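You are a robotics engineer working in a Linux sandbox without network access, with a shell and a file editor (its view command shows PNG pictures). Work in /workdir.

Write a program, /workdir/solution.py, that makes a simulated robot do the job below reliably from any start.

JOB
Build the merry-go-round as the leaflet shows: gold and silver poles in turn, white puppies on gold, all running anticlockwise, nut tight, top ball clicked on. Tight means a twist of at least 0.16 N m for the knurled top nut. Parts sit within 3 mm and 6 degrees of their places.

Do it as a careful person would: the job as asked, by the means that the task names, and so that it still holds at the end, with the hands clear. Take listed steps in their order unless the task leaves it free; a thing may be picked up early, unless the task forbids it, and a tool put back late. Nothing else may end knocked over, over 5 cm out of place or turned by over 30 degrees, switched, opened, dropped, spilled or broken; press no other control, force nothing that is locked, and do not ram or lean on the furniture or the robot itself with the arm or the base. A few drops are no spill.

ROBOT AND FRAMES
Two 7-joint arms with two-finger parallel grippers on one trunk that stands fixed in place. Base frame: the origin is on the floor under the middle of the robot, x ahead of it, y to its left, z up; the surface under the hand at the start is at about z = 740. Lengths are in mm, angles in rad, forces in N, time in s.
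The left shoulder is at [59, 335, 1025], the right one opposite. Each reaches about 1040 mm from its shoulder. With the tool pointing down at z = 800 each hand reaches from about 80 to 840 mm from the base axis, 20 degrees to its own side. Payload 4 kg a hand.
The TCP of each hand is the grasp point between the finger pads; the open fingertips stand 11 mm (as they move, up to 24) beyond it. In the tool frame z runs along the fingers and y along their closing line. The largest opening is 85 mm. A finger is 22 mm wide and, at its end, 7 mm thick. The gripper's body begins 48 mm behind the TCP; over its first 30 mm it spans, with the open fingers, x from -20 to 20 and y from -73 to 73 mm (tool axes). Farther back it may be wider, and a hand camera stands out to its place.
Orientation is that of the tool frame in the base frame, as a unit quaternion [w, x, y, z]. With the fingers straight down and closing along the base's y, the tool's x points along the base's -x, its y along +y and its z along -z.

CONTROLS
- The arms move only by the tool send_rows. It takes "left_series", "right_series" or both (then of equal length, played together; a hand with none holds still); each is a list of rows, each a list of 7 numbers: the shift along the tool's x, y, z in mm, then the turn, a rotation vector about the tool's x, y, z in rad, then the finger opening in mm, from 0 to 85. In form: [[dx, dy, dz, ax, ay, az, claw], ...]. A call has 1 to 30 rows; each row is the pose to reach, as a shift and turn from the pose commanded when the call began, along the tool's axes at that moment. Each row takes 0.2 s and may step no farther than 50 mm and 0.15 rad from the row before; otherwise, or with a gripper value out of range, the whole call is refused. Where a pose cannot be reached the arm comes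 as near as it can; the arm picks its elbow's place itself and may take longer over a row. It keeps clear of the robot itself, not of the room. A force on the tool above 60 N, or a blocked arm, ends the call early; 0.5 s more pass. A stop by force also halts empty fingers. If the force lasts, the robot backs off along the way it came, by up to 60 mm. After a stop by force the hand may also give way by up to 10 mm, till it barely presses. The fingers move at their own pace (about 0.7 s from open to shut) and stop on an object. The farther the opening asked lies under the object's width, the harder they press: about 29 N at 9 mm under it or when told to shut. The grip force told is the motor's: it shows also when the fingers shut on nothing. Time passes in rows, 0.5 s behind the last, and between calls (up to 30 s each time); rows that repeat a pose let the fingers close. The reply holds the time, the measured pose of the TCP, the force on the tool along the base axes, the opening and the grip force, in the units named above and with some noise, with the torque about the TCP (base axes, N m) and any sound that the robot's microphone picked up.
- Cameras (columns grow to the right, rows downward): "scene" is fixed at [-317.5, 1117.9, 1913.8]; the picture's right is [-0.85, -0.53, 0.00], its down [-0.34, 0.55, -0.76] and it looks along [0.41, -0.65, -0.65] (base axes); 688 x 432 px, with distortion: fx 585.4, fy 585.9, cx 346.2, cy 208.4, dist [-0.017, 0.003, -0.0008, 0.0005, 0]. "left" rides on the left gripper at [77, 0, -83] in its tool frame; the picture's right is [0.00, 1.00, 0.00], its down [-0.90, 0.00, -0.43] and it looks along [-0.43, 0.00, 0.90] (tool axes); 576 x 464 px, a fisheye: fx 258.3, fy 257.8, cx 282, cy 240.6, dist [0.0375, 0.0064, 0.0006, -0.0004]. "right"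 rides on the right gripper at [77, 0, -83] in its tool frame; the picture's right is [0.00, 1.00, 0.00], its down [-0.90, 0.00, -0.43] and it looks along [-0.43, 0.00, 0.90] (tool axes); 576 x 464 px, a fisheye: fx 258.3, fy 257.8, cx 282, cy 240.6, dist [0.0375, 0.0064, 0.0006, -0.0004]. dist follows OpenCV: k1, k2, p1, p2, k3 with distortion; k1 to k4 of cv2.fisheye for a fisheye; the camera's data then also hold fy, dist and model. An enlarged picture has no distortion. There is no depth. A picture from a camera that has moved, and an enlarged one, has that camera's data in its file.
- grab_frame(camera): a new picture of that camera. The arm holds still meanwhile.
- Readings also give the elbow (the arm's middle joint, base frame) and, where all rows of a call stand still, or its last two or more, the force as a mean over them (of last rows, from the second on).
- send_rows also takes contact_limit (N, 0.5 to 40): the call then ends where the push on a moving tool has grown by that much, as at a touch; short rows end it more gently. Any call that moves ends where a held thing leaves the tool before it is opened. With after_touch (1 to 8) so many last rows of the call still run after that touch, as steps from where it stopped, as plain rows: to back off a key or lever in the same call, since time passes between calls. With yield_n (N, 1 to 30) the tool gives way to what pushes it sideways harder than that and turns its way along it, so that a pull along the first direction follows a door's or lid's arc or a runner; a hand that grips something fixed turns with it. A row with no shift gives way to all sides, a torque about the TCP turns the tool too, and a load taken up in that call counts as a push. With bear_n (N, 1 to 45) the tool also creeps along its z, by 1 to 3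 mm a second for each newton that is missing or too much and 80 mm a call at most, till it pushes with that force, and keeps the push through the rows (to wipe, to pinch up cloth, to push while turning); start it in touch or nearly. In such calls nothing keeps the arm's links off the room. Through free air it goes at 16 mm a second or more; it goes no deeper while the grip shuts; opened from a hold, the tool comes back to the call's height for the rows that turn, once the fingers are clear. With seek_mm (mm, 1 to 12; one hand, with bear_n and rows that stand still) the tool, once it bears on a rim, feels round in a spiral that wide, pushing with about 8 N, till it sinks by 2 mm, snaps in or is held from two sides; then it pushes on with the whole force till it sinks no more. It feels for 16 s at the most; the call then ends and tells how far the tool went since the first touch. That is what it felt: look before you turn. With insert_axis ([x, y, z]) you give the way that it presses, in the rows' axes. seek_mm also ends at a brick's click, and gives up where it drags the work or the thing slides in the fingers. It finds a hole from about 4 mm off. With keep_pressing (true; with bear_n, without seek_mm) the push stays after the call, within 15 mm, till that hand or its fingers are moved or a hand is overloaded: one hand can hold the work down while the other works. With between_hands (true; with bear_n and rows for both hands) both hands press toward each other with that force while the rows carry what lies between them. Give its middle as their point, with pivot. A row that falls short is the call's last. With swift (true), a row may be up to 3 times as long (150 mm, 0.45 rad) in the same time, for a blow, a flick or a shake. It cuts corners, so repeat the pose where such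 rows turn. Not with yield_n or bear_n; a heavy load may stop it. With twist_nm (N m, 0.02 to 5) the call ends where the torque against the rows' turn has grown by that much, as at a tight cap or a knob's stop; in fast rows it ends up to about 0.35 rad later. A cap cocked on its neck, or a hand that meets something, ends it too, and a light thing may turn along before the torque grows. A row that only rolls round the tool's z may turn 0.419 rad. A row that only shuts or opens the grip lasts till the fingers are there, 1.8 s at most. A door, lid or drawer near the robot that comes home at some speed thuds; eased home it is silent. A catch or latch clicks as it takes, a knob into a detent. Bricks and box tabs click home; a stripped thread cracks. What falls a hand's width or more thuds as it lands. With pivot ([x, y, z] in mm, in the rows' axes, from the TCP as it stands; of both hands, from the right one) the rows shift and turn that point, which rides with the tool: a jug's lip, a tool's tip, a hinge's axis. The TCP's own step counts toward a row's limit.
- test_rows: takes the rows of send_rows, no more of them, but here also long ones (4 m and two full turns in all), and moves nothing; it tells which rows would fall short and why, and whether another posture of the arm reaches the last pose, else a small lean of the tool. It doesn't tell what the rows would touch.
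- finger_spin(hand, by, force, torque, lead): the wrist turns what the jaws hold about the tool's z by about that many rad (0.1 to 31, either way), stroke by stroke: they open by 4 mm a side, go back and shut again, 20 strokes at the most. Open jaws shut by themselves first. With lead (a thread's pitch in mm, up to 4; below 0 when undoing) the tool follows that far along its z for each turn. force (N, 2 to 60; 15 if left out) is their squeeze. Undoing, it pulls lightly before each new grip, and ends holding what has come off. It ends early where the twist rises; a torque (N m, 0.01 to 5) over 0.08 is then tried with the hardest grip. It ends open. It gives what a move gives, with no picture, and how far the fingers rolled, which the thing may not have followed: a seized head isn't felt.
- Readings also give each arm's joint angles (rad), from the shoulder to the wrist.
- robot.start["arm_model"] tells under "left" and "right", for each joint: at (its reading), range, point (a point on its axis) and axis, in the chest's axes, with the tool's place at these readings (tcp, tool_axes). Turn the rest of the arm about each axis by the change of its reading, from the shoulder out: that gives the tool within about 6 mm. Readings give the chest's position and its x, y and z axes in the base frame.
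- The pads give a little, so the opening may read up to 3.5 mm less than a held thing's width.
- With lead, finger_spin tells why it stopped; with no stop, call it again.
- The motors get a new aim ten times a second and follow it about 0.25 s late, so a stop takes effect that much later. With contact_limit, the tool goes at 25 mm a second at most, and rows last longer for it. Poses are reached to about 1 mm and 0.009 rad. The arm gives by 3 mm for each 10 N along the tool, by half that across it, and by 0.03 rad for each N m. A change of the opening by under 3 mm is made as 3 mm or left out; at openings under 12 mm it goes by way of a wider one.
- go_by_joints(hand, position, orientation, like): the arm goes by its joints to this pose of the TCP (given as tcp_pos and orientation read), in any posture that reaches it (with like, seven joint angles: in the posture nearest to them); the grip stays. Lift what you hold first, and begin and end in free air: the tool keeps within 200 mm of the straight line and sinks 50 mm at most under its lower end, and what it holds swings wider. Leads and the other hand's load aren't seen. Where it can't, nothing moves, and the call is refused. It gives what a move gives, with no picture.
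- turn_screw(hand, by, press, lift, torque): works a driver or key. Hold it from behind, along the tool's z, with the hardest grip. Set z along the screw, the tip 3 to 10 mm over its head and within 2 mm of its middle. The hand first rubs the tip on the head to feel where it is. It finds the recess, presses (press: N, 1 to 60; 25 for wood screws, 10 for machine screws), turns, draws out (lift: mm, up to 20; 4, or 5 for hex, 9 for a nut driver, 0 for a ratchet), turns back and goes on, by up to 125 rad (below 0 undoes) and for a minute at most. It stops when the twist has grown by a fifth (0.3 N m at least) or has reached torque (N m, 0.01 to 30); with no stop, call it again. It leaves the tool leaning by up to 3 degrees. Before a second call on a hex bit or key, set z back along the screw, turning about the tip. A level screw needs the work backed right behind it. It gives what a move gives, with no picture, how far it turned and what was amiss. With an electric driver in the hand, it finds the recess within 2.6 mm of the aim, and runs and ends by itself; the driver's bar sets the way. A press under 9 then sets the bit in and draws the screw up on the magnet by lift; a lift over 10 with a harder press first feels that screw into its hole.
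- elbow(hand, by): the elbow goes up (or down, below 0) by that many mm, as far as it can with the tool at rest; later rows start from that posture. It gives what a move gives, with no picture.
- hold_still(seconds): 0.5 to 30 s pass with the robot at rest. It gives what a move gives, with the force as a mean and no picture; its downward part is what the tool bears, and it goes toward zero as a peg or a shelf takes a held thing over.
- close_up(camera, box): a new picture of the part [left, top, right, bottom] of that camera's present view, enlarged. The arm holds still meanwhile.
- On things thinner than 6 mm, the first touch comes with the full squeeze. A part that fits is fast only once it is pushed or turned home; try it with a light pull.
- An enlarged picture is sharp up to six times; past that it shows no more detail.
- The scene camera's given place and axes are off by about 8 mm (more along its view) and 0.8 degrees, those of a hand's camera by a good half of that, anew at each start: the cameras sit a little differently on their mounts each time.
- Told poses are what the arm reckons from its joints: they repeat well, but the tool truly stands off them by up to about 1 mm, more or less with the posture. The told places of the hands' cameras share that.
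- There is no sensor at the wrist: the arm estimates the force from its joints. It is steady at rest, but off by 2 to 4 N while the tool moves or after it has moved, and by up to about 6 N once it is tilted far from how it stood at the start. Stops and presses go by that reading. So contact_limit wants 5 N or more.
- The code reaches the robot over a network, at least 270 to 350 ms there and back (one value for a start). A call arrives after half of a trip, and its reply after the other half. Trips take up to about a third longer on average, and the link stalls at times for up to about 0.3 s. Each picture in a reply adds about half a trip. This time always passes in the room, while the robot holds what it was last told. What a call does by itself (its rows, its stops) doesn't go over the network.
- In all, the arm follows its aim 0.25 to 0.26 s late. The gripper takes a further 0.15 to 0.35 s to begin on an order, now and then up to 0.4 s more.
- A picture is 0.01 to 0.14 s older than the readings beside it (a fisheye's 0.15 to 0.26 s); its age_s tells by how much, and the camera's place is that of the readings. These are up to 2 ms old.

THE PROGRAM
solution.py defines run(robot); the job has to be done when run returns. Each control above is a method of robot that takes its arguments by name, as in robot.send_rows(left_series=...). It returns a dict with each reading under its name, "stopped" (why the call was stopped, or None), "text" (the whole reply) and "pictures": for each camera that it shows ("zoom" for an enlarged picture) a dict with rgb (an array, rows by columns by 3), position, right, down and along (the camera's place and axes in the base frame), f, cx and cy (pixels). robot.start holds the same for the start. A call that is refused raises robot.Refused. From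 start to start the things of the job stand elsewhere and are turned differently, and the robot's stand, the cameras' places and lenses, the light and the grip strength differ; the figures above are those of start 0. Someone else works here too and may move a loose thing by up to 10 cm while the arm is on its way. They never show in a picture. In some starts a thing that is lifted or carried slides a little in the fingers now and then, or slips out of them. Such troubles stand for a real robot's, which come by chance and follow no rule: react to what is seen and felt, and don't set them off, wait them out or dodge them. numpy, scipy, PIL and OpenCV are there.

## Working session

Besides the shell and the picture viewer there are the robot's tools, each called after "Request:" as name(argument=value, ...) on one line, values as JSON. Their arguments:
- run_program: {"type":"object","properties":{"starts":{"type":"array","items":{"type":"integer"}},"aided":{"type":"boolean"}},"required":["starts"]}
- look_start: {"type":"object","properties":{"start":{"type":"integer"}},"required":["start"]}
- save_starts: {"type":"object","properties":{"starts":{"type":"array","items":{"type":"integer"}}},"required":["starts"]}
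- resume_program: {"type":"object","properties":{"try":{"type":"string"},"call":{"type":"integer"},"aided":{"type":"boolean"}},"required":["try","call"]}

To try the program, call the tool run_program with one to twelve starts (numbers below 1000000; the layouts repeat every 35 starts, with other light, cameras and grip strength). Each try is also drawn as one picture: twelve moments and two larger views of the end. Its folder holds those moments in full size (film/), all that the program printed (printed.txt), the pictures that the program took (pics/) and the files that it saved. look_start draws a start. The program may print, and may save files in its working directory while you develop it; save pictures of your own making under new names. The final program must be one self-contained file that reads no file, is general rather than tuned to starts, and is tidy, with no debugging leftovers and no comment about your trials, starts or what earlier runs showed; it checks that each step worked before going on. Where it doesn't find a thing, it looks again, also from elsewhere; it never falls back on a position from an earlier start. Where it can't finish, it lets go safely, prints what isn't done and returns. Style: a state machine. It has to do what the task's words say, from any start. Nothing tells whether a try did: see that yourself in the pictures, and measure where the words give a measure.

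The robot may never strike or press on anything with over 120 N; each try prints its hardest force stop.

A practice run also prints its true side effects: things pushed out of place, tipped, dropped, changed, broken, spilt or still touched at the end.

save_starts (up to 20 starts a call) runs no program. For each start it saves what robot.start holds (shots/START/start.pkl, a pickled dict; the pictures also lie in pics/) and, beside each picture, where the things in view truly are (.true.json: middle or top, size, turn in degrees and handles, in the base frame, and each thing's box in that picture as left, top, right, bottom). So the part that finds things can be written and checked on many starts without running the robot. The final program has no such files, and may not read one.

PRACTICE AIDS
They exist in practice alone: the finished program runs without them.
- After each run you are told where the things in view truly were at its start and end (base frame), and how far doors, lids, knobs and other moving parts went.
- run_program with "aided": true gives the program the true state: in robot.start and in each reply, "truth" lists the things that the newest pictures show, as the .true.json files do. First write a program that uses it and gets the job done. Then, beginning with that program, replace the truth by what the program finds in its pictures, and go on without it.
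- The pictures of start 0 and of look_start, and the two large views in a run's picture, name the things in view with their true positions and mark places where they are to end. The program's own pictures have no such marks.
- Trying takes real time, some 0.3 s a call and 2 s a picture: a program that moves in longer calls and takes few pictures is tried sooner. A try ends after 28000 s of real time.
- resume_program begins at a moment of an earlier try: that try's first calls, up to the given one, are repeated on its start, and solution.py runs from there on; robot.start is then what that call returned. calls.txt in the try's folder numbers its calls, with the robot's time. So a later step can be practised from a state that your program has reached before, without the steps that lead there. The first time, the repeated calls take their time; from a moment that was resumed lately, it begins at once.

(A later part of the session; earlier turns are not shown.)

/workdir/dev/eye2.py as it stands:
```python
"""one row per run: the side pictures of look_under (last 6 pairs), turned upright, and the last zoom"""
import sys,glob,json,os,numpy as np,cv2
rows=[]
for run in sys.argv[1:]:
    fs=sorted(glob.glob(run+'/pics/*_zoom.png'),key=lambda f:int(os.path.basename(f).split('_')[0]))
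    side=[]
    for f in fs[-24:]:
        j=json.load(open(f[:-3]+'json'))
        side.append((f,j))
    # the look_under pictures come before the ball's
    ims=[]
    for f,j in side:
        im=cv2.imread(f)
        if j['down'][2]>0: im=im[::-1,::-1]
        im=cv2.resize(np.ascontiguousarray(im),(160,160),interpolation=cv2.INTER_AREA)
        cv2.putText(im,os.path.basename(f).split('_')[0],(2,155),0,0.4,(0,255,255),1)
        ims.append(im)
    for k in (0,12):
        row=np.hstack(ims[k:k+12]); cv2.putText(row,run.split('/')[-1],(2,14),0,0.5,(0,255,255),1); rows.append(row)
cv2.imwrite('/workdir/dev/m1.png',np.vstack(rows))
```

Request:
run_program(starts=[134,135,136,137,138,139], aided=false)

```text
start 134: the program ran to its end; ended at 1905 s after 899 calls; force stops 0; side effects: none; picture: runs/051_start134/film.png
truly, at the start (base frame, mm): round red base middle [449.0, 59.0, 847.0], turned -104.0 degrees; white bearing ring middle [319.0, -204.0, 762.0], turned -90.0 degrees; teal turntable middle [512.0, 308.0, 772.0], turned -90.0 degrees; gold pole middle [373.0, -95.0, 806.0], turned -90.0 degrees; white wooden puppy middle [387.0, 386.0, 777.0], turned -90.0 degrees; silver pole middle [373.0, -133.0, 806.0], turned -90.0 degrees; brown wooden puppy middle [386.0, 308.0, 777.0], turned -90.0 degrees; gold pole middle [373.0, -209.0, 806.0], turned -90.0 degrees; white wooden puppy middle [386.0, 230.0, 777.0], turned -90.0 degrees; silver pole middle [373.0, -171.0, 806.0], turned -90.0 degrees; brown wooden puppy middle [335.0, 387.0, 777.0], turned -90.0 degrees; gold pole middle [373.0, -247.0, 806.0], turned -90.0 degrees; white wooden puppy middle [334.0, 309.0, 777.0], turned -90.0 degrees; silver pole middle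 [373.0, -285.0, 806.0], turned -90.0 degrees; brown wooden puppy middle [334.0, 231.0, 777.0], turned -90.0 degrees; striped drum middle [319.0, -102.0, 780.0], turned -90.0 degrees
truly, at the end (base frame, mm): round red base middle [449.0, 59.0, 847.0], turned -104.0 degrees; white bearing ring middle [450.0, 59.0, 768.0], turned 71.0 degrees; teal turntable middle [450.0, 59.0, 786.0], turned -110.0 degrees; brown wooden puppy middle [387.0, 47.0, 817.0], turned -80.0 degrees; white wooden puppy middle [512.0, 72.0, 836.0], turned 101.0 degrees; silver pole middle [387.0, 48.0, 827.0], turned 10.0 degrees; brown wooden puppy middle [492.0, 11.0, 817.0], turned 41.0 degrees; striped canopy middle [450.0, 59.0, 892.0], turned -109.0 degrees; teal bead middle [450.0, 59.0, 924.0], turned -138.0 degrees; knurled top nut middle [449.0, 59.0, 939.0], turned 2.0 degrees; red top ball middle [449.0, 59.0, 961.0], turned -19.0 degrees; puppy holder middle [454.0, 309.0, 755.0], turned -91.0 degrees; canopy holder middle [435.0, -190.0, 760.0], turned -90.0 degrees
grasp: the fingers closed to 0.0 mm on the bearing ring
inspect: the bearing ring is not where it was

start 135: the program ran to its end; ended at 2137 s after 955 calls; force stops 0; side effects: none; picture: runs/051_start135/film.png
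truly, at the start (base frame, mm): round red base middle [579.0, 54.0, 847.0], turned -82.0 degrees; white bearing ring middle [419.0, -204.0, 762.0], turned -90.0 degrees; teal turntable middle [599.0, 316.0, 772.0], turned -85.0 degrees; gold pole middle [473.0, -95.0, 806.0], turned -90.0 degrees; white wooden puppy middle [468.0, 383.0, 777.0], turned -85.0 degrees; silver pole middle [473.0, -133.0, 806.0], turned -90.0 degrees; brown wooden puppy middle [474.0, 305.0, 777.0], turned -85.0 degrees; gold pole middle [473.0, -209.0, 806.0], turned -90.0 degrees; white wooden puppy middle [480.0, 227.0, 777.0], turned -85.0 degrees; silver pole middle [473.0, -171.0, 806.0], turned -90.0 degrees; brown wooden puppy middle [416.0, 378.0, 777.0], turned -85.0 degrees; gold pole middle [473.0, -247.0, 806.0], turned -90.0 degrees; white wooden puppy middle [422.0, 301.0, 777.0], turned -85.0 degrees; silver pole middle [473.0, -285.0, 806.0], turned -90.0 degrees; brown wooden puppy middle [428.0, 223.0, 777.0], turned -85.0 degrees; striped drum middle [388.0, -16.0, 763.0], turned -6.0 degrees
truly, at the end (base frame, mm): round red base middle [579.0, 54.0, 847.0], turned -82.0 degrees; teal turntable middle [579.0, 53.0, 786.0], turned -97.0 degrees; gold pole middle [571.0, -10.0, 827.0], turned -97.0 degrees; white wooden puppy middle [526.0, 91.0, 836.0], turned -127.0 degrees; silver pole middle [520.0, 28.0, 827.0], turned -67.0 degrees; brown wooden puppy middle [630.0, 15.0, 817.0], turned 53.0 degrees; gold pole middle [637.0, 78.0, 827.0], turned -67.0 degrees; white wooden puppy middle [637.0, 79.0, 836.0], turned 113.0 degrees; silver pole middle [630.0, 15.0, 827.0], turned -127.0 degrees; brown wooden puppy middle [585.0, 117.0, 817.0], turned 173.0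 degrees; gold pole middle [527.0, 91.0, 827.0], turned 53.0 degrees; white wooden puppy middle [572.0, -10.0, 836.0], turned -7.0 degrees; silver pole middle [586.0, 117.0, 827.0], turned -7.0 degrees; brown wooden puppy middle [521.0, 27.0, 817.0], turned -67.0 degrees; striped drum middle [579.0, 53.0, 822.0], turned 143.0 degrees; yellow column middle [579.0, 53.0, 860.0], turned 54.0 degrees
grasp: the fingers closed to 0.0 mm on the bearing ring
inspect: the bearing ring is not where it was
aim: the gold pole does not stand in its socket
a brown puppy could not be looked at again: there is no clear view

start 136: the program ran to its end; ended at 3135 s after 1324 calls; force stops 0; side effects: none; picture: runs/051_start136/film.png
truly, at the start (base frame, mm): round red base middle [511.0, 28.0, 847.0], turned -86.0 degrees; white bearing ring middle [419.0, -254.0, 762.0], turned -90.0 degrees; teal turntable middle [593.0, 260.0, 772.0], turned -90.0 degrees; gold pole middle [473.0, -145.0, 806.0], turned -90.0 degrees; white wooden puppy middle [467.0, 337.0, 777.0], turned -90.0 degrees; silver pole middle [473.0, -183.0, 806.0], turned -90.0 degrees; brown wooden puppy middle [467.0, 259.0, 777.0], turned -90.0 degrees; gold pole middle [473.0, -259.0, 806.0], turned -90.0 degrees; white wooden puppy middle [467.0, 181.0, 777.0], turned -90.0 degrees; silver pole middle [473.0, -221.0, 806.0], turned -90.0 degrees; brown wooden puppy middle [415.0, 337.0, 777.0], turned -90.0 degrees; gold pole middle [473.0, -297.0, 806.0], turned -90.0 degrees; white wooden puppy middle [415.0, 259.0, 777.0], turned -90.0 degrees; silver pole middle [473.0, -335.0, 806.0], turned -90.0 degrees; brown wooden puppy middle [415.0, 181.0, 777.0], turned -90.0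 degrees; striped drum middle [416.0, -73.0, 763.0], turned 4.0 degrees
truly, at the end (base frame, mm): round red base middle [511.0, 28.0, 847.0], turned -86.0 degrees; teal turntable middle [511.0, 28.0, 786.0], turned 110.0 degrees; silver pole middle [470.0, -22.0, 827.0], turned -130.0 degrees; white wooden puppy middle [448.0, 38.0, 836.0], turned -96.0 degrees; gold pole middle [447.0, 38.0, 827.0], turned -8.0 degrees; brown wooden puppy middle [470.0, -22.0, 817.0], turned -40.0 degrees; striped canopy middle [511.0, 28.0, 892.0], turned -85.0 degrees; teal bead middle [511.0, 28.0, 924.0], turned 163.0 degrees; knurled top nut middle [511.0, 28.0, 939.0], turned 15.0 degrees; red top ball middle [511.0, 28.0, 961.0], turned -88.0 degrees
calibrate: the right camera could not be calibrated
inspect: the spacer is not where it was
inspect: the spacer is not where it was
grasp: the spacer does not lie as it was measured
grasp: the spacer does not lie as it was measured
inspect: the silver pole is not where it was
inspect: the silver pole is not where it was
inspect: the silver pole is not where it was
inspect: the silver pole is not where it was
aim: the base is not where it was
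aim: the base is not where it was

start 137: the program ran to its end; ended at 2078 s after 922 calls; force stops 0; side effects: none; picture: runs/051_start137/film.png
truly, at the start (base frame, mm): round red base middle [470.0, 108.0, 847.0], turned 110.0 degrees; white bearing ring middle [319.0, -154.0, 762.0], turned -90.0 degrees; teal turntable middle [493.0, 360.0, 772.0], turned -90.0 degrees; gold pole middle [373.0, -45.0, 806.0], turned -90.0 degrees; white wooden puppy middle [367.0, 437.0, 777.0], turned -90.0 degrees; silver pole middle [373.0, -83.0, 806.0], turned -90.0 degrees; brown wooden puppy middle [367.0, 359.0, 777.0], turned -90.0 degrees; gold pole middle [373.0, -159.0, 806.0], turned -90.0 degrees; white wooden puppy middle [367.0, 281.0, 777.0], turned -90.0 degrees; silver pole middle [373.0, -121.0, 806.0], turned -90.0 degrees; brown wooden puppy middle [315.0, 437.0, 777.0], turned -90.0 degrees; gold pole middle [373.0, -197.0, 806.0], turned -90.0 degrees; white wooden puppy middle [315.0, 359.0, 777.0], turned -90.0 degrees; silver pole middle [373.0, -235.0, 806.0], turned -90.0 degrees; brown wooden puppy middle [315.0, 281.0, 777.0], turned -90.0 degrees; striped drum middle [319.0, -52.0, 780.0], turned -90.0 degrees
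truly, at the end (base frame, mm): round red base middle [470.0, 107.0, 847.0], turned 110.0 degrees; white bearing ring middle [470.0, 107.0, 768.0], turned -163.0 degrees; teal turntable middle [470.0, 107.0, 786.0], turned -107.0 degrees; white wooden puppy middle [452.0, 45.0, 836.0], turned -18.0 degrees; silver pole middle [513.0, 60.0, 827.0], turned -47.0 degrees; brown wooden puppy middle [408.0, 91.0, 817.0], turned -77.0 degrees; gold pole middle [451.0, 46.0, 827.0], turned 164.0 degrees; white wooden puppy middle [426.0, 153.0, 836.0], turned -138.0 degrees; silver pole middle [408.0, 93.0, 827.0], turned -167.0 degrees; brown wooden puppy middle [514.0, 60.0, 817.0], turned 43.0 degrees; striped drum middle [470.0, 107.0, 822.0], turned -121.0 degrees; striped canopy middle [470.0, 107.0, 892.0], turned -47.0 degrees; teal bead middle [470.0, 107.0, 924.0], turned -6.0 degrees; knurled top nut middle [470.0, 107.0, 939.0], turned 98.0 degrees; red top ball middle [470.0, 107.0, 961.0], turned -61.0 degrees; puppy holder middle [435.0, 360.0, 755.0], turned -90.0 degrees

start 138: the program ran to its end; ended at 2400 s after 1103 calls; force stops 0; side effects: none; picture: runs/051_start138/film.png
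truly, at the start (base frame, mm): round red base middle [394.0, 5.0, 847.0], turned 7.0 degrees; white bearing ring middle [319.0, -254.0, 762.0], turned -90.0 degrees; teal turntable middle [493.0, 260.0, 772.0], turned -90.0 degrees; gold pole middle [373.0, -145.0, 806.0], turned -90.0 degrees; white wooden puppy middle [367.0, 337.0, 777.0], turned -90.0 degrees; silver pole middle [373.0, -183.0, 806.0], turned -90.0 degrees; brown wooden puppy middle [367.0, 259.0, 777.0], turned -90.0 degrees; gold pole middle [373.0, -259.0, 806.0], turned -90.0 degrees; white wooden puppy middle [367.0, 181.0, 777.0], turned -90.0 degrees; silver pole middle [373.0, -221.0, 806.0], turned -90.0 degrees; brown wooden puppy middle [315.0, 337.0, 777.0], turned -90.0 degrees; gold pole middle [373.0, -297.0, 806.0], turned -90.0 degrees; white wooden puppy middle [315.0, 259.0, 777.0], turned -90.0 degrees; silver pole middle [373.0, -335.0, 806.0], turned -90.0 degrees; brown wooden puppy middle [315.0, 181.0, 777.0], turned -90.0 degrees; striped drum middle [319.0, -152.0, 780.0], turned -90.0 degrees
truly, at the end (base frame, mm): round red base middle [394.0, 5.0, 847.0], turned 7.0 degrees; teal turntable middle [394.0, 5.0, 786.0], turned -120.0 degrees; gold pole middle [362.0, -51.0, 827.0], turned -120.0 degrees; white wooden puppy middle [458.0, 6.0, 836.0], turned 90.0 degrees; silver pole middle [426.0, -50.0, 827.0], turned -150.0 degrees; brown wooden puppy middle [427.0, -50.0, 817.0], turned 31.0 degrees; white wooden puppy middle [363.0, -51.0, 836.0], turned -30.0 degrees; brown wooden puppy middle [330.0, 4.0, 817.0], turned -91.0 degrees; striped drum middle [394.0, 5.0, 822.0], turned 105.0 degrees; striped canopy middle [394.0, 5.0, 892.0], turned -91.0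 degrees; teal bead middle [394.0, 5.0, 924.0], turned 0.0 degrees; knurled top nut middle [394.0, 5.0, 939.0], turned 156.0 degrees; red top ball middle [394.0, 5.0, 961.0], turned 146.0 degrees; puppy holder middle [435.0, 260.0, 755.0], turned -90.0 degrees; canopy holder middle [435.0, -240.0, 760.0], turned -90.0 degrees
insert: the bearing ring slipped out of the fingers
grasp: the turntable slipped out of the fingers
insert: the turntable slipped out of the fingers
grasp: the nut does not lie as it was measured
inspect: the nut is not where it was

start 139: the program ran to its end; ended at 2917 s after 1190 calls; force stops 0; side effects: none; picture: runs/051_start139/film.png
truly, at the start (base frame, mm): round red base middle [479.0, 107.0, 847.0], turned -79.0 degrees; white bearing ring middle [322.0, -152.0, 762.0], turned -89.0 degrees; teal turntable middle [493.0, 360.0, 772.0], turned -90.0 degrees; gold pole middle [375.0, -42.0, 806.0], turned -89.0 degrees; white wooden puppy middle [367.0, 437.0, 777.0], turned -90.0 degrees; silver pole middle [376.0, -80.0, 806.0], turned -89.0 degrees; brown wooden puppy middle [367.0, 359.0, 777.0], turned -90.0 degrees; gold pole middle [376.0, -156.0, 806.0], turned -89.0 degrees; white wooden puppy middle [367.0, 281.0, 777.0], turned -90.0 degrees; silver pole middle [376.0, -118.0, 806.0], turned -89.0 degrees; brown wooden puppy middle [315.0, 437.0, 777.0], turned -90.0 degrees; gold pole middle [377.0, -194.0, 806.0], turned -89.0 degrees; white wooden puppy middle [315.0, 359.0, 777.0], turned -90.0 degrees; silver pole middle [377.0, -232.0, 806.0], turned -89.0 degrees; brown wooden puppy middle [315.0, 281.0, 777.0], turned -90.0 degrees; striped drum middle [321.0, -50.0, 780.0],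 turned -89.0 degrees
truly, at the end (base frame, mm): round red base middle [479.0, 107.0, 847.0], turned -79.0 degrees; white bearing ring middle [479.0, 106.0, 768.0], turned -132.0 degrees; teal turntable middle [479.0, 107.0, 786.0], turned -102.0 degrees; brown wooden puppy middle [418.0, 86.0, 817.0], turned -71.0 degrees; white wooden puppy middle [539.0, 128.0, 836.0], turned 109.0 degrees; brown wooden puppy middle [491.0, 169.0, 817.0], turned 168.0 degrees; gold pole middle [431.0, 149.0, 827.0], turned 139.0 degrees; white wooden puppy middle [430.0, 149.0, 836.0], turned -131.0 degrees; silver pole middle [492.0, 170.0, 827.0], turned -12.0 degrees; brown wooden puppy middle [527.0, 65.0, 817.0], turned 48.0 degrees; striped drum middle [479.0, 107.0, 822.0], turned -102.0 degrees; striped canopy middle [479.0, 106.0, 892.0], turned -101.0 degrees; teal bead middle [480.0, 107.0, 924.0], turned 138.0 degrees; knurled top nut middle [479.0, 107.0, 939.0], turned -171.0 degrees; red top ball middle [479.0, 107.0, 961.0], turned -78.0 degrees; puppy holder middle [435.0, 360.0, 755.0], turned -90.0 degrees
aim: the gold pole does not stand in its socket
```

```bash
cd /workdir; python3 dev/eye2.py runs/051_start134 runs/051_start135 runs/051_start136; cp dev/m1.png dev/m_c.png; python3 dev/eye2.py runs/051_start137 runs/051_start138 runs/051_start139; cp dev/m1.png dev/m_d.png; for d in runs/051_*; do echo "== $d spins: $(grep -c finger_spin $d/calls.txt)"; cmp $d/solution.py solution.py; grep -c "Not done" $d/printed.txt; done; python3 - <<'E'
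import numpy as np
R={134:((450,59),-110,[(387,47,-80),(512,72,101),(492,11,41)]),
135:((579,53),-97,[(526,91,-127),(630,15,53),(637,79,113),(585,117,173),(572,-10,-7),(521,27,-67)]),
136:((511,28),110,[(448,38,-96),(470,-22,-40)]),
137:((470,107),-107,[(452,45,-18),(408,91,-77),(426,153,-138),(514,60,43)]),
138:((394,5),-120,[(458,6,90),(427,-50,31),(363,-51,-30),(330,4,-91)]),
139:((479,107),-102,[(418,86,-71),(539,128,109),(491,169,168),(430,149,-131),(527,65,48)])}
for k,(c,y,P) in R.items():
    out=[]
    for px,py,t in P:
        a=np.degrees(np.arctan2(py-c[1],px-c[0])); s=a-((a-y+30)%60-30)
        out.append((round((t-s-90+180)%360-180),round(float(np.hypot(px-c[0]-64*np.cos(np.radians(s)),py-c[1]-64*np.sin(np.radians(s)))),1)))
    print(k,'(deg, mm)',out)
E
```

```text
== runs/051_start134 spins: 3
0
== runs/051_start135 spins: 3
0
== runs/051_start136 spins: 3
0
== runs/051_start137 spins: 3
0
== runs/051_start138 spins: 3
0
== runs/051_start139 spins: 9
0
134 (deg, mm) [(0, 0.9), (1, 2.1), (1, 1.3)]
135 (deg, mm) [(0, 2.0), (0, 0.5), (0, 1.3), (0, 1.9), (0, 1.0), (0, 1.3)]
136 (deg, mm) [(4, 1.1), (0, 1.0)]
137 (deg, mm) [(-1, 1.1), (0, 1.6), (-1, 0.9), (0, 0.4)]
138 (deg, mm) [(0, 1.0), (1, 1.1), (0, 1.2), (-1, 1.0)]
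139 (deg, mm) [(1, 1.2), (1, 1.5), (0, 1.4), (1, 1.7), (0, 0.9)]
```

View /workdir/dev/m_c.png

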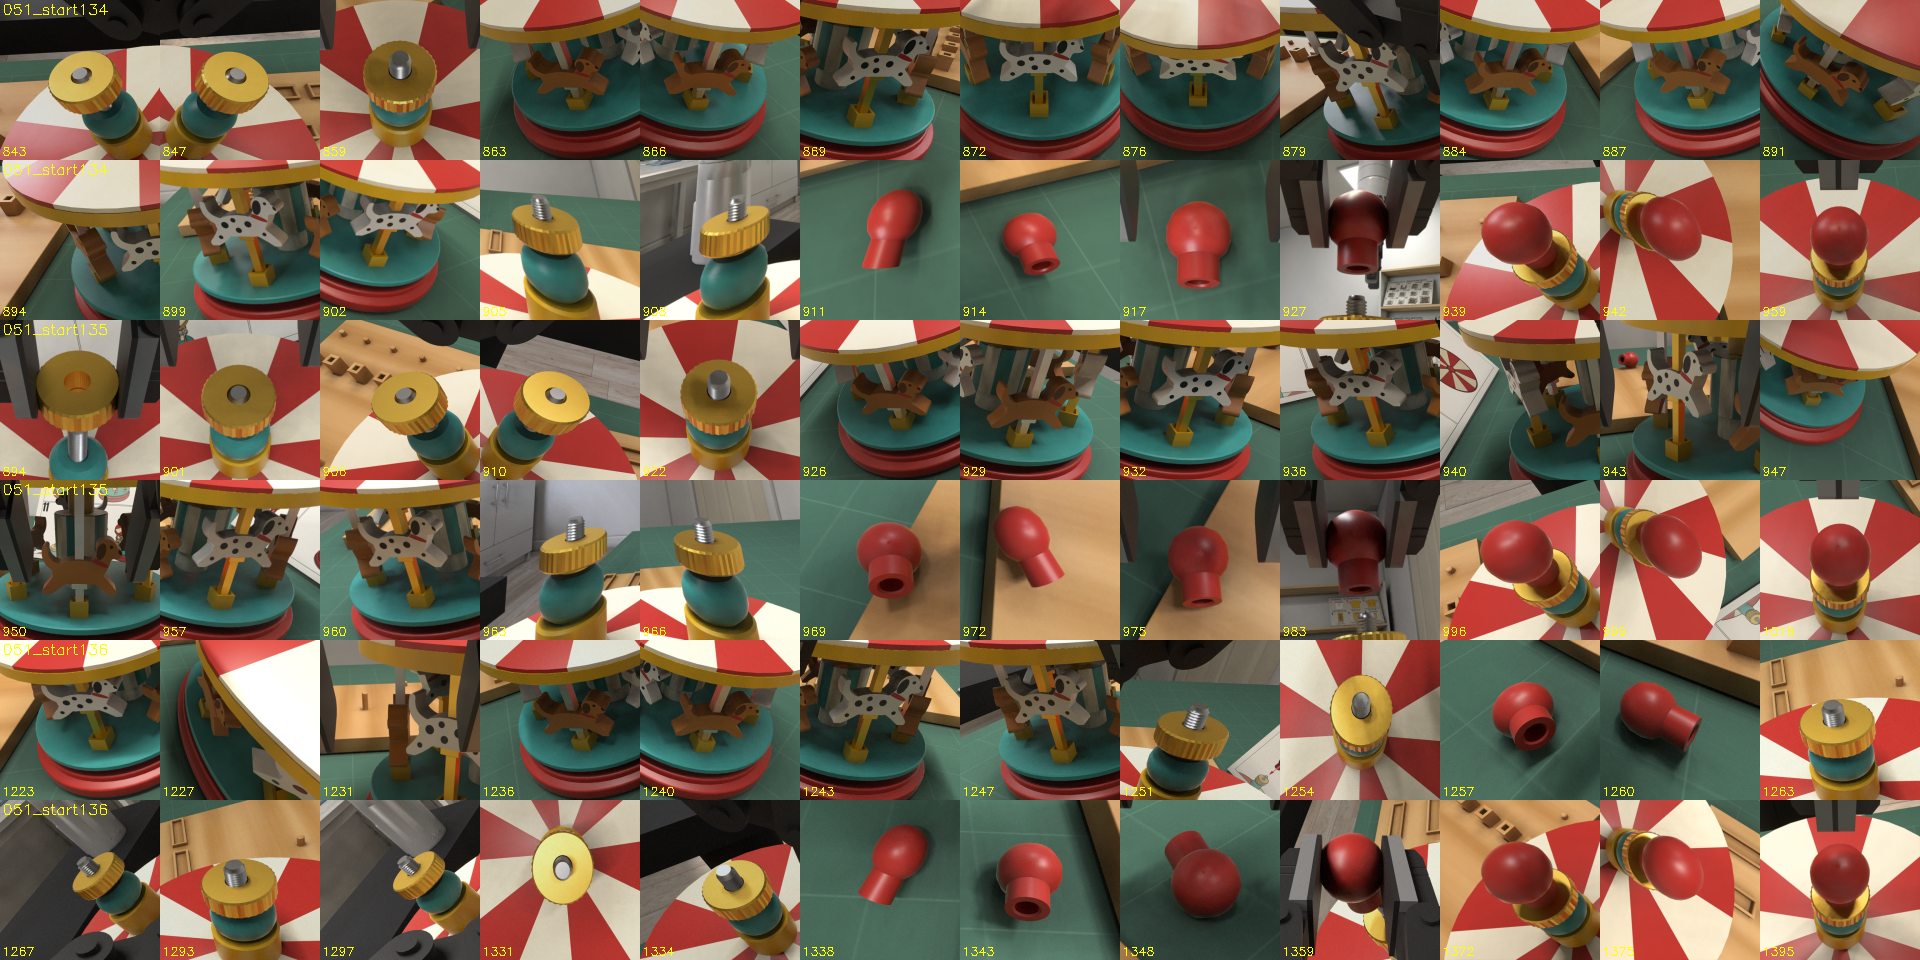

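View /workdir/dev/m_d.png

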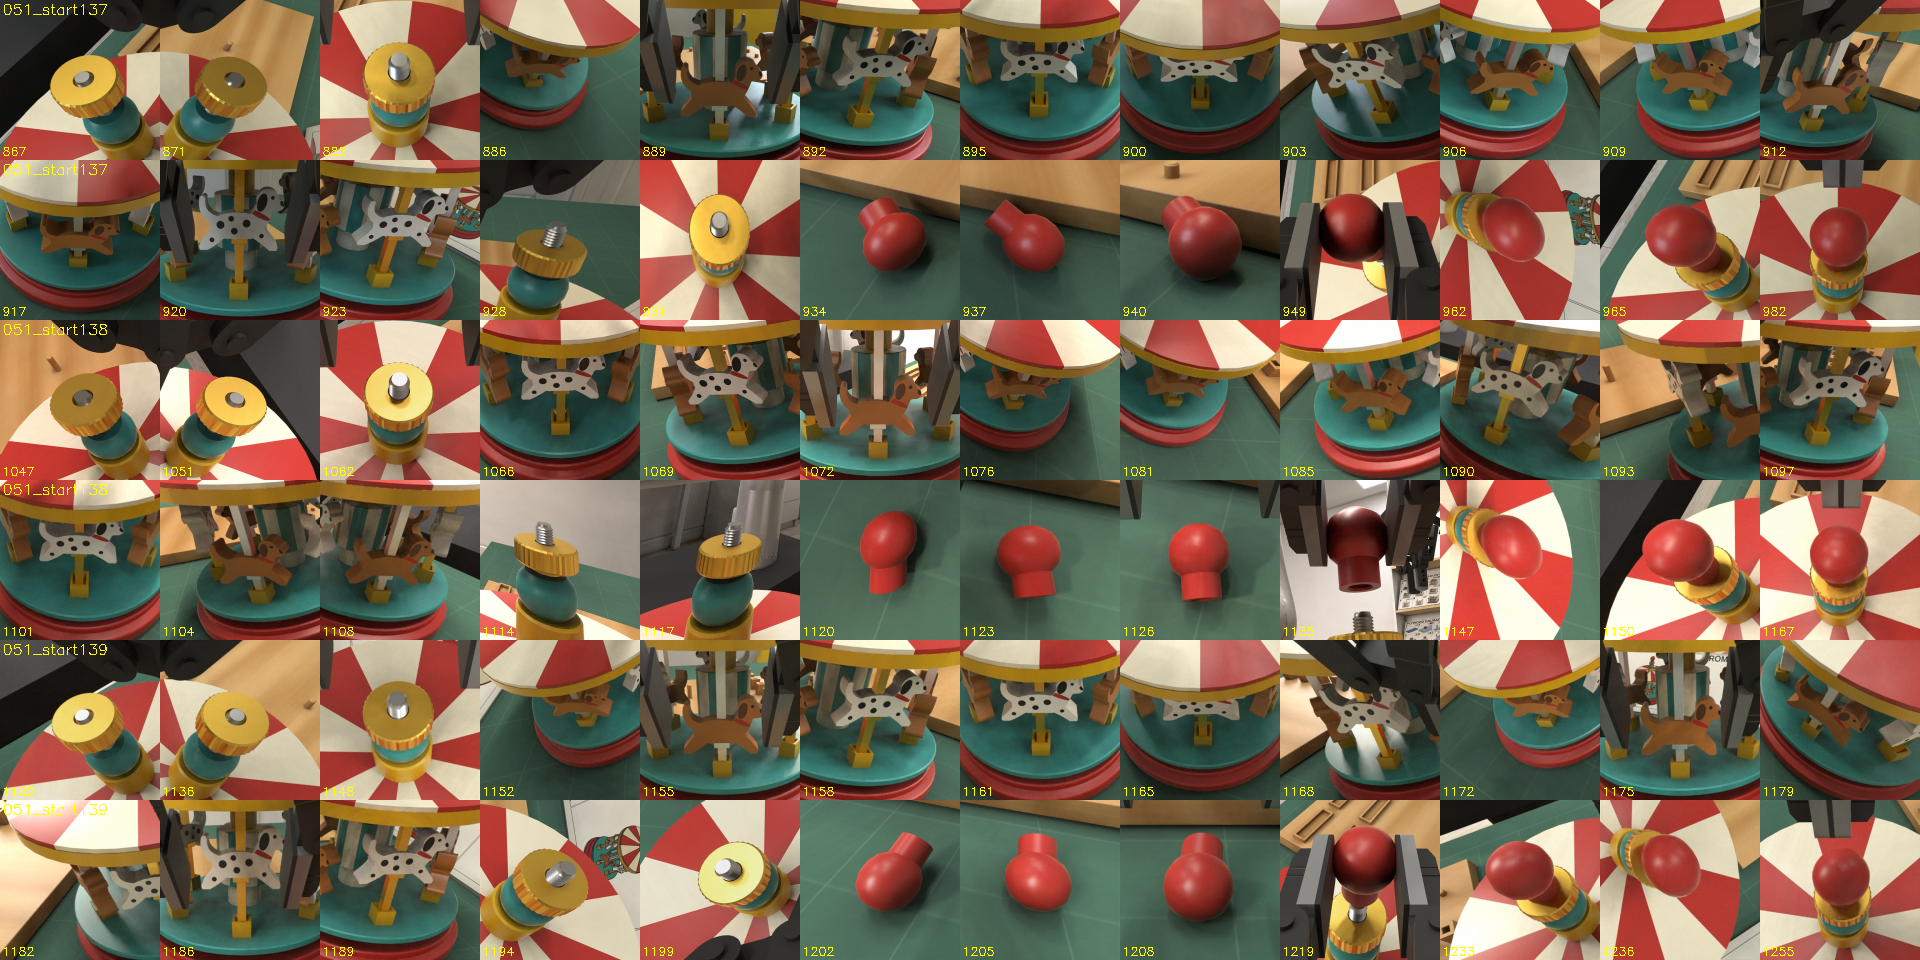

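```bash
cd /workdir; cat dev/seq.py; ls runs/051_start136/pics | grep zoom.png | head -90 | tr '\n' ' '; sed -n 205,272p dev/src/30_vision.py
```

```text
import sys,glob,os,json,numpy as np,cv2
run,lo,hi=sys.argv[1],int(sys.argv[2]),int(sys.argv[3]); size=int(sys.argv[4]) if len(sys.argv)>4 else 160
fs=sorted(glob.glob(run+'/pics/*_zoom.png'),key=lambda f:int(os.path.basename(f).split('_')[0]))
ims=[]
for f in fs:
    n=int(os.path.basename(f).split('_')[0])
    if lo<=n<=hi:
        im=cv2.imread(f); j=json.load(open(f[:-3]+'json'))
        if j['down'][2]>0: im=im[::-1,::-1]
        im=cv2.resize(np.ascontiguousarray(im),(size,size),interpolation=cv2.INTER_AREA); cv2.putText(im,str(n),(2,size-5),0,0.45,(0,255,255),1); ims.append(im)
cols=1920//size
while len(ims)%cols: ims.append(0*ims[0])
cv2.imwrite('/workdir/dev/m1.png',np.vstack([np.hstack(ims[k:k+cols]) for k in range(0,len(ims),cols)]))
035_zoom.png 039_zoom.png 042_zoom.png 047_zoom.png 051_zoom.png 055_zoom.png 059_zoom.png 062_zoom.png 1000_zoom.png 1008_zoom.png 1012_zoom.png 1015_zoom.png 1021_zoom.png 1025_zoom.png 1028_zoom.png 1036_zoom.png 1044_zoom.png 1048_zoom.png 1051_zoom.png 1055_zoom.png 1058_zoom.png 1061_zoom.png 1069_zoom.png 1078_zoom.png 107_zoom.png 1082_zoom.png 1085_zoom.png 1090_zoom.png 1093_zoom.png 1098_zoom.png 1101_zoom.png 1104_zoom.png 110_zoom.png 1112_zoom.png 1120_zoom.png 1123_zoom.png 1126_zoom.png 1129_zoom.png 1132_zoom.png 1135_zoom.png 113_zoom.png 1144_zoom.png 1151_zoom.png 1154_zoom.png 1157_zoom.png 1160_zoom.png 1163_zoom.png 1166_zoom.png 1174_zoom.png 117_zoom.png 1181_zoom.png 1186_zoom.png 1190_zoom.png 1201_zoom.png 1205_zoom.png 1208_zoom.png 120_zoom.png 1213_zoom.png 1216_zoom.png 1220_zoom.png 1223_zoom.png 1227_zoom.png 1231_zoom.png 1236_zoom.png 1240_zoom.png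 1243_zoom.png 1247_zoom.png 124_zoom.png 1251_zoom.png 1254_zoom.png 1257_zoom.png 1260_zoom.png 1263_zoom.png 1267_zoom.png 127_zoom.png 1293_zoom.png 1297_zoom.png 130_zoom.png 1331_zoom.png 1334_zoom.png 1338_zoom.png 1343_zoom.png 1348_zoom.png 1359_zoom.png 136_zoom.png 1372_zoom.png 1375_zoom.png 1395_zoom.png 140_zoom.png 143_zoom.png FAIR, GOOD, SURE = 0.5, 0.75, 0.9


def share_found(across, gap, clear, grain):
    """The share of a shape's edges that the picture shows; edges of a rare direction count for more."""
    alike = ((across @ across.T) ** 8).mean(1)
    return float(np.average((clear > 0.1) & (np.abs(gap) < 0.3 + grain), weights=1 / (alike + 0.08)))


def fit(views, shape, T, doubt, solids, reach=2.5, axes=np.eye(3), pivot=None):
    """Lays the shape's edges on those of the pictures.

    `doubt` tells how far T may be off along and about the three axes. The quality is the share of
    edges that were found, in the view that fits worst.
    """
    pivot = shape.middle if pivot is None else pivot
    stiffness, moved = 1 / np.array([*doubt, 0.2]) ** 2, np.zeros(7)
    for k, scale in enumerate(narrowing(reach, 0.5)):
        if k % 3 == 0:
            contours = [(view, *view.contour(shape, T, solids, 320)[:2]) for view in views]
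            contours = [contour for contour in contours if len(contour[1]) > 25]
            if not contours:
                return Fit(T, 0.0)
        centre, rows, gaps, weights, found = carry(T, pivot), [], [], [], []
        for view, points, across in contours:
            points, across = carry(T, points), across @ T[:3, :3].T
            gap, clear = view.edges(points, across, scale)
            grain = view.grain(centre)
            rows.append(np.c_[across @ axes, np.cross(points - centre, across) @ axes, np.ones(len(gap))])
            gaps.append(gap - moved[6])
            weights.append(clear * 25 / (0.1 + grain) ** 2 / max(len(gap), 150))
            found.append((across, gap, clear, grain))
        step = robust_step(np.vstack(rows), np.concatenate(gaps), np.concatenate(weights), scale, stiffness, moved)
        moved += step
        swing = turn(axes @ step[3:6], 1)
        T = pose(centre + axes @ step[:3] - swing @ centre, swing) @ T
    return Fit(T, min(share_found(*edges) for edges in found))


def calibrate(views, shape, T, solids):
    """Corrects the place of the hand's camera from views from all sides of one thing, whose height is known."""
    hand = views[0].hand
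    stiffness = 1 / np.array([50, 50, 0.01, 0.3] + [10] * 3 + [0.03] * 3 + [0.3, 1]) ** 2
    apparent = []
    for view in views:
        rough = scan([view], shape, [T], 15, 1.5, solids)[1]
        rough = scan([view], shape, [rough], 3, 1, solids)[1]
        apparent.append(fit([view], shape, rough, [3, 3, 3, 0.01, 0.01, 0.03], solids).T)
    for scale in (1.5, 2, 1.5, 1, 0.7, 0.5, 0.5):
        rows, gaps, weights, found = [], [], [], []
        for view, seeming in zip(views, apparent):
            local, across, _ = view.contour(shape, seeming, solids, 320)
            if len(local) < 40:
                return Fit(T, 0.0)
            points, across = carry(seeming, local), across @ seeming[:3, :3].T
            gap, clear = view.edges(points, across, scale)
            camera, grain = (view.tool @ hand.lens)[:3, :3], view.grain(T[:3, 3])
            rows.append(np.c_[across, np.cross(points - T[:3, 3], across)[:, 2], -across @ camera,
                              -np.cross(points - view.eye, across) @ camera, np.ones(len(gap)), np.full(len(gap), grain)])
            gaps.append(gap + ((points - carry(T, local)) * across).sum(1))
            weights.append(clear)
            found.append(share_found(across, gap, clear, grain))
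        step = robust_step(np.vstack(rows), np.concatenate(gaps), np.concatenate(weights),
                           scale if apparent[0] is T else 30, stiffness, 0)
        T = pose(T[:3, 3] + step[:3], turn(Z, step[3]) @ T[:3, :3])
        hand.lens = hand.lens @ pose(step[4:7], turn(step[7:10], 1))
        apparent = [T] * len(views)
    return Fit(T, float(min(found)))
```

View /workdir/runs/051_start136/film.png

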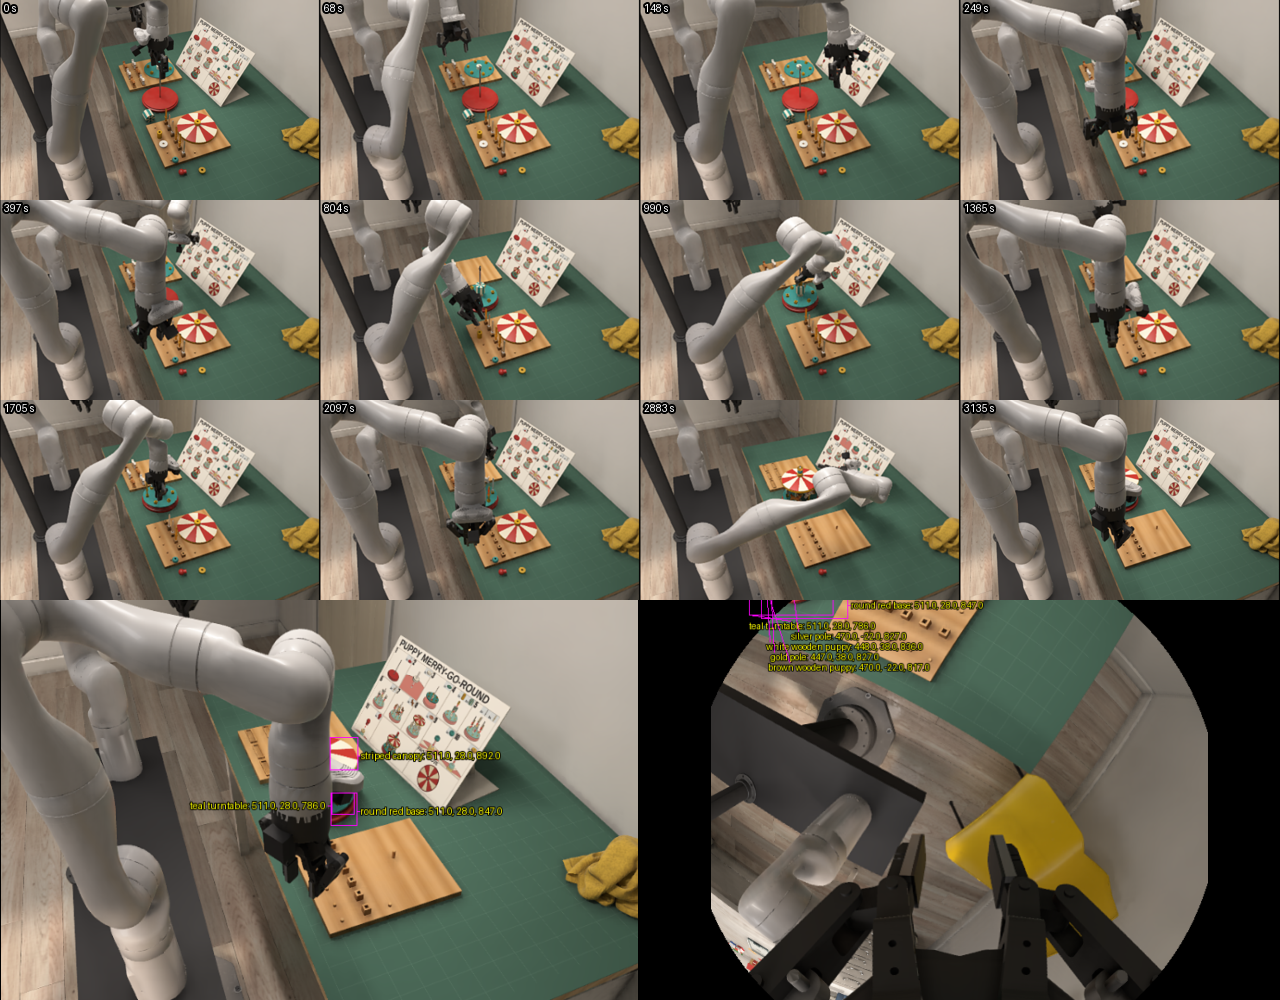

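```bash
cd /workdir; python3 dev/seq.py runs/051_start136 30 620 160; python3 -c "
import cv2; print(cv2.imread('/workdir/dev/m1.png').shape)"
```

```text
(1280, 1920, 3)
```

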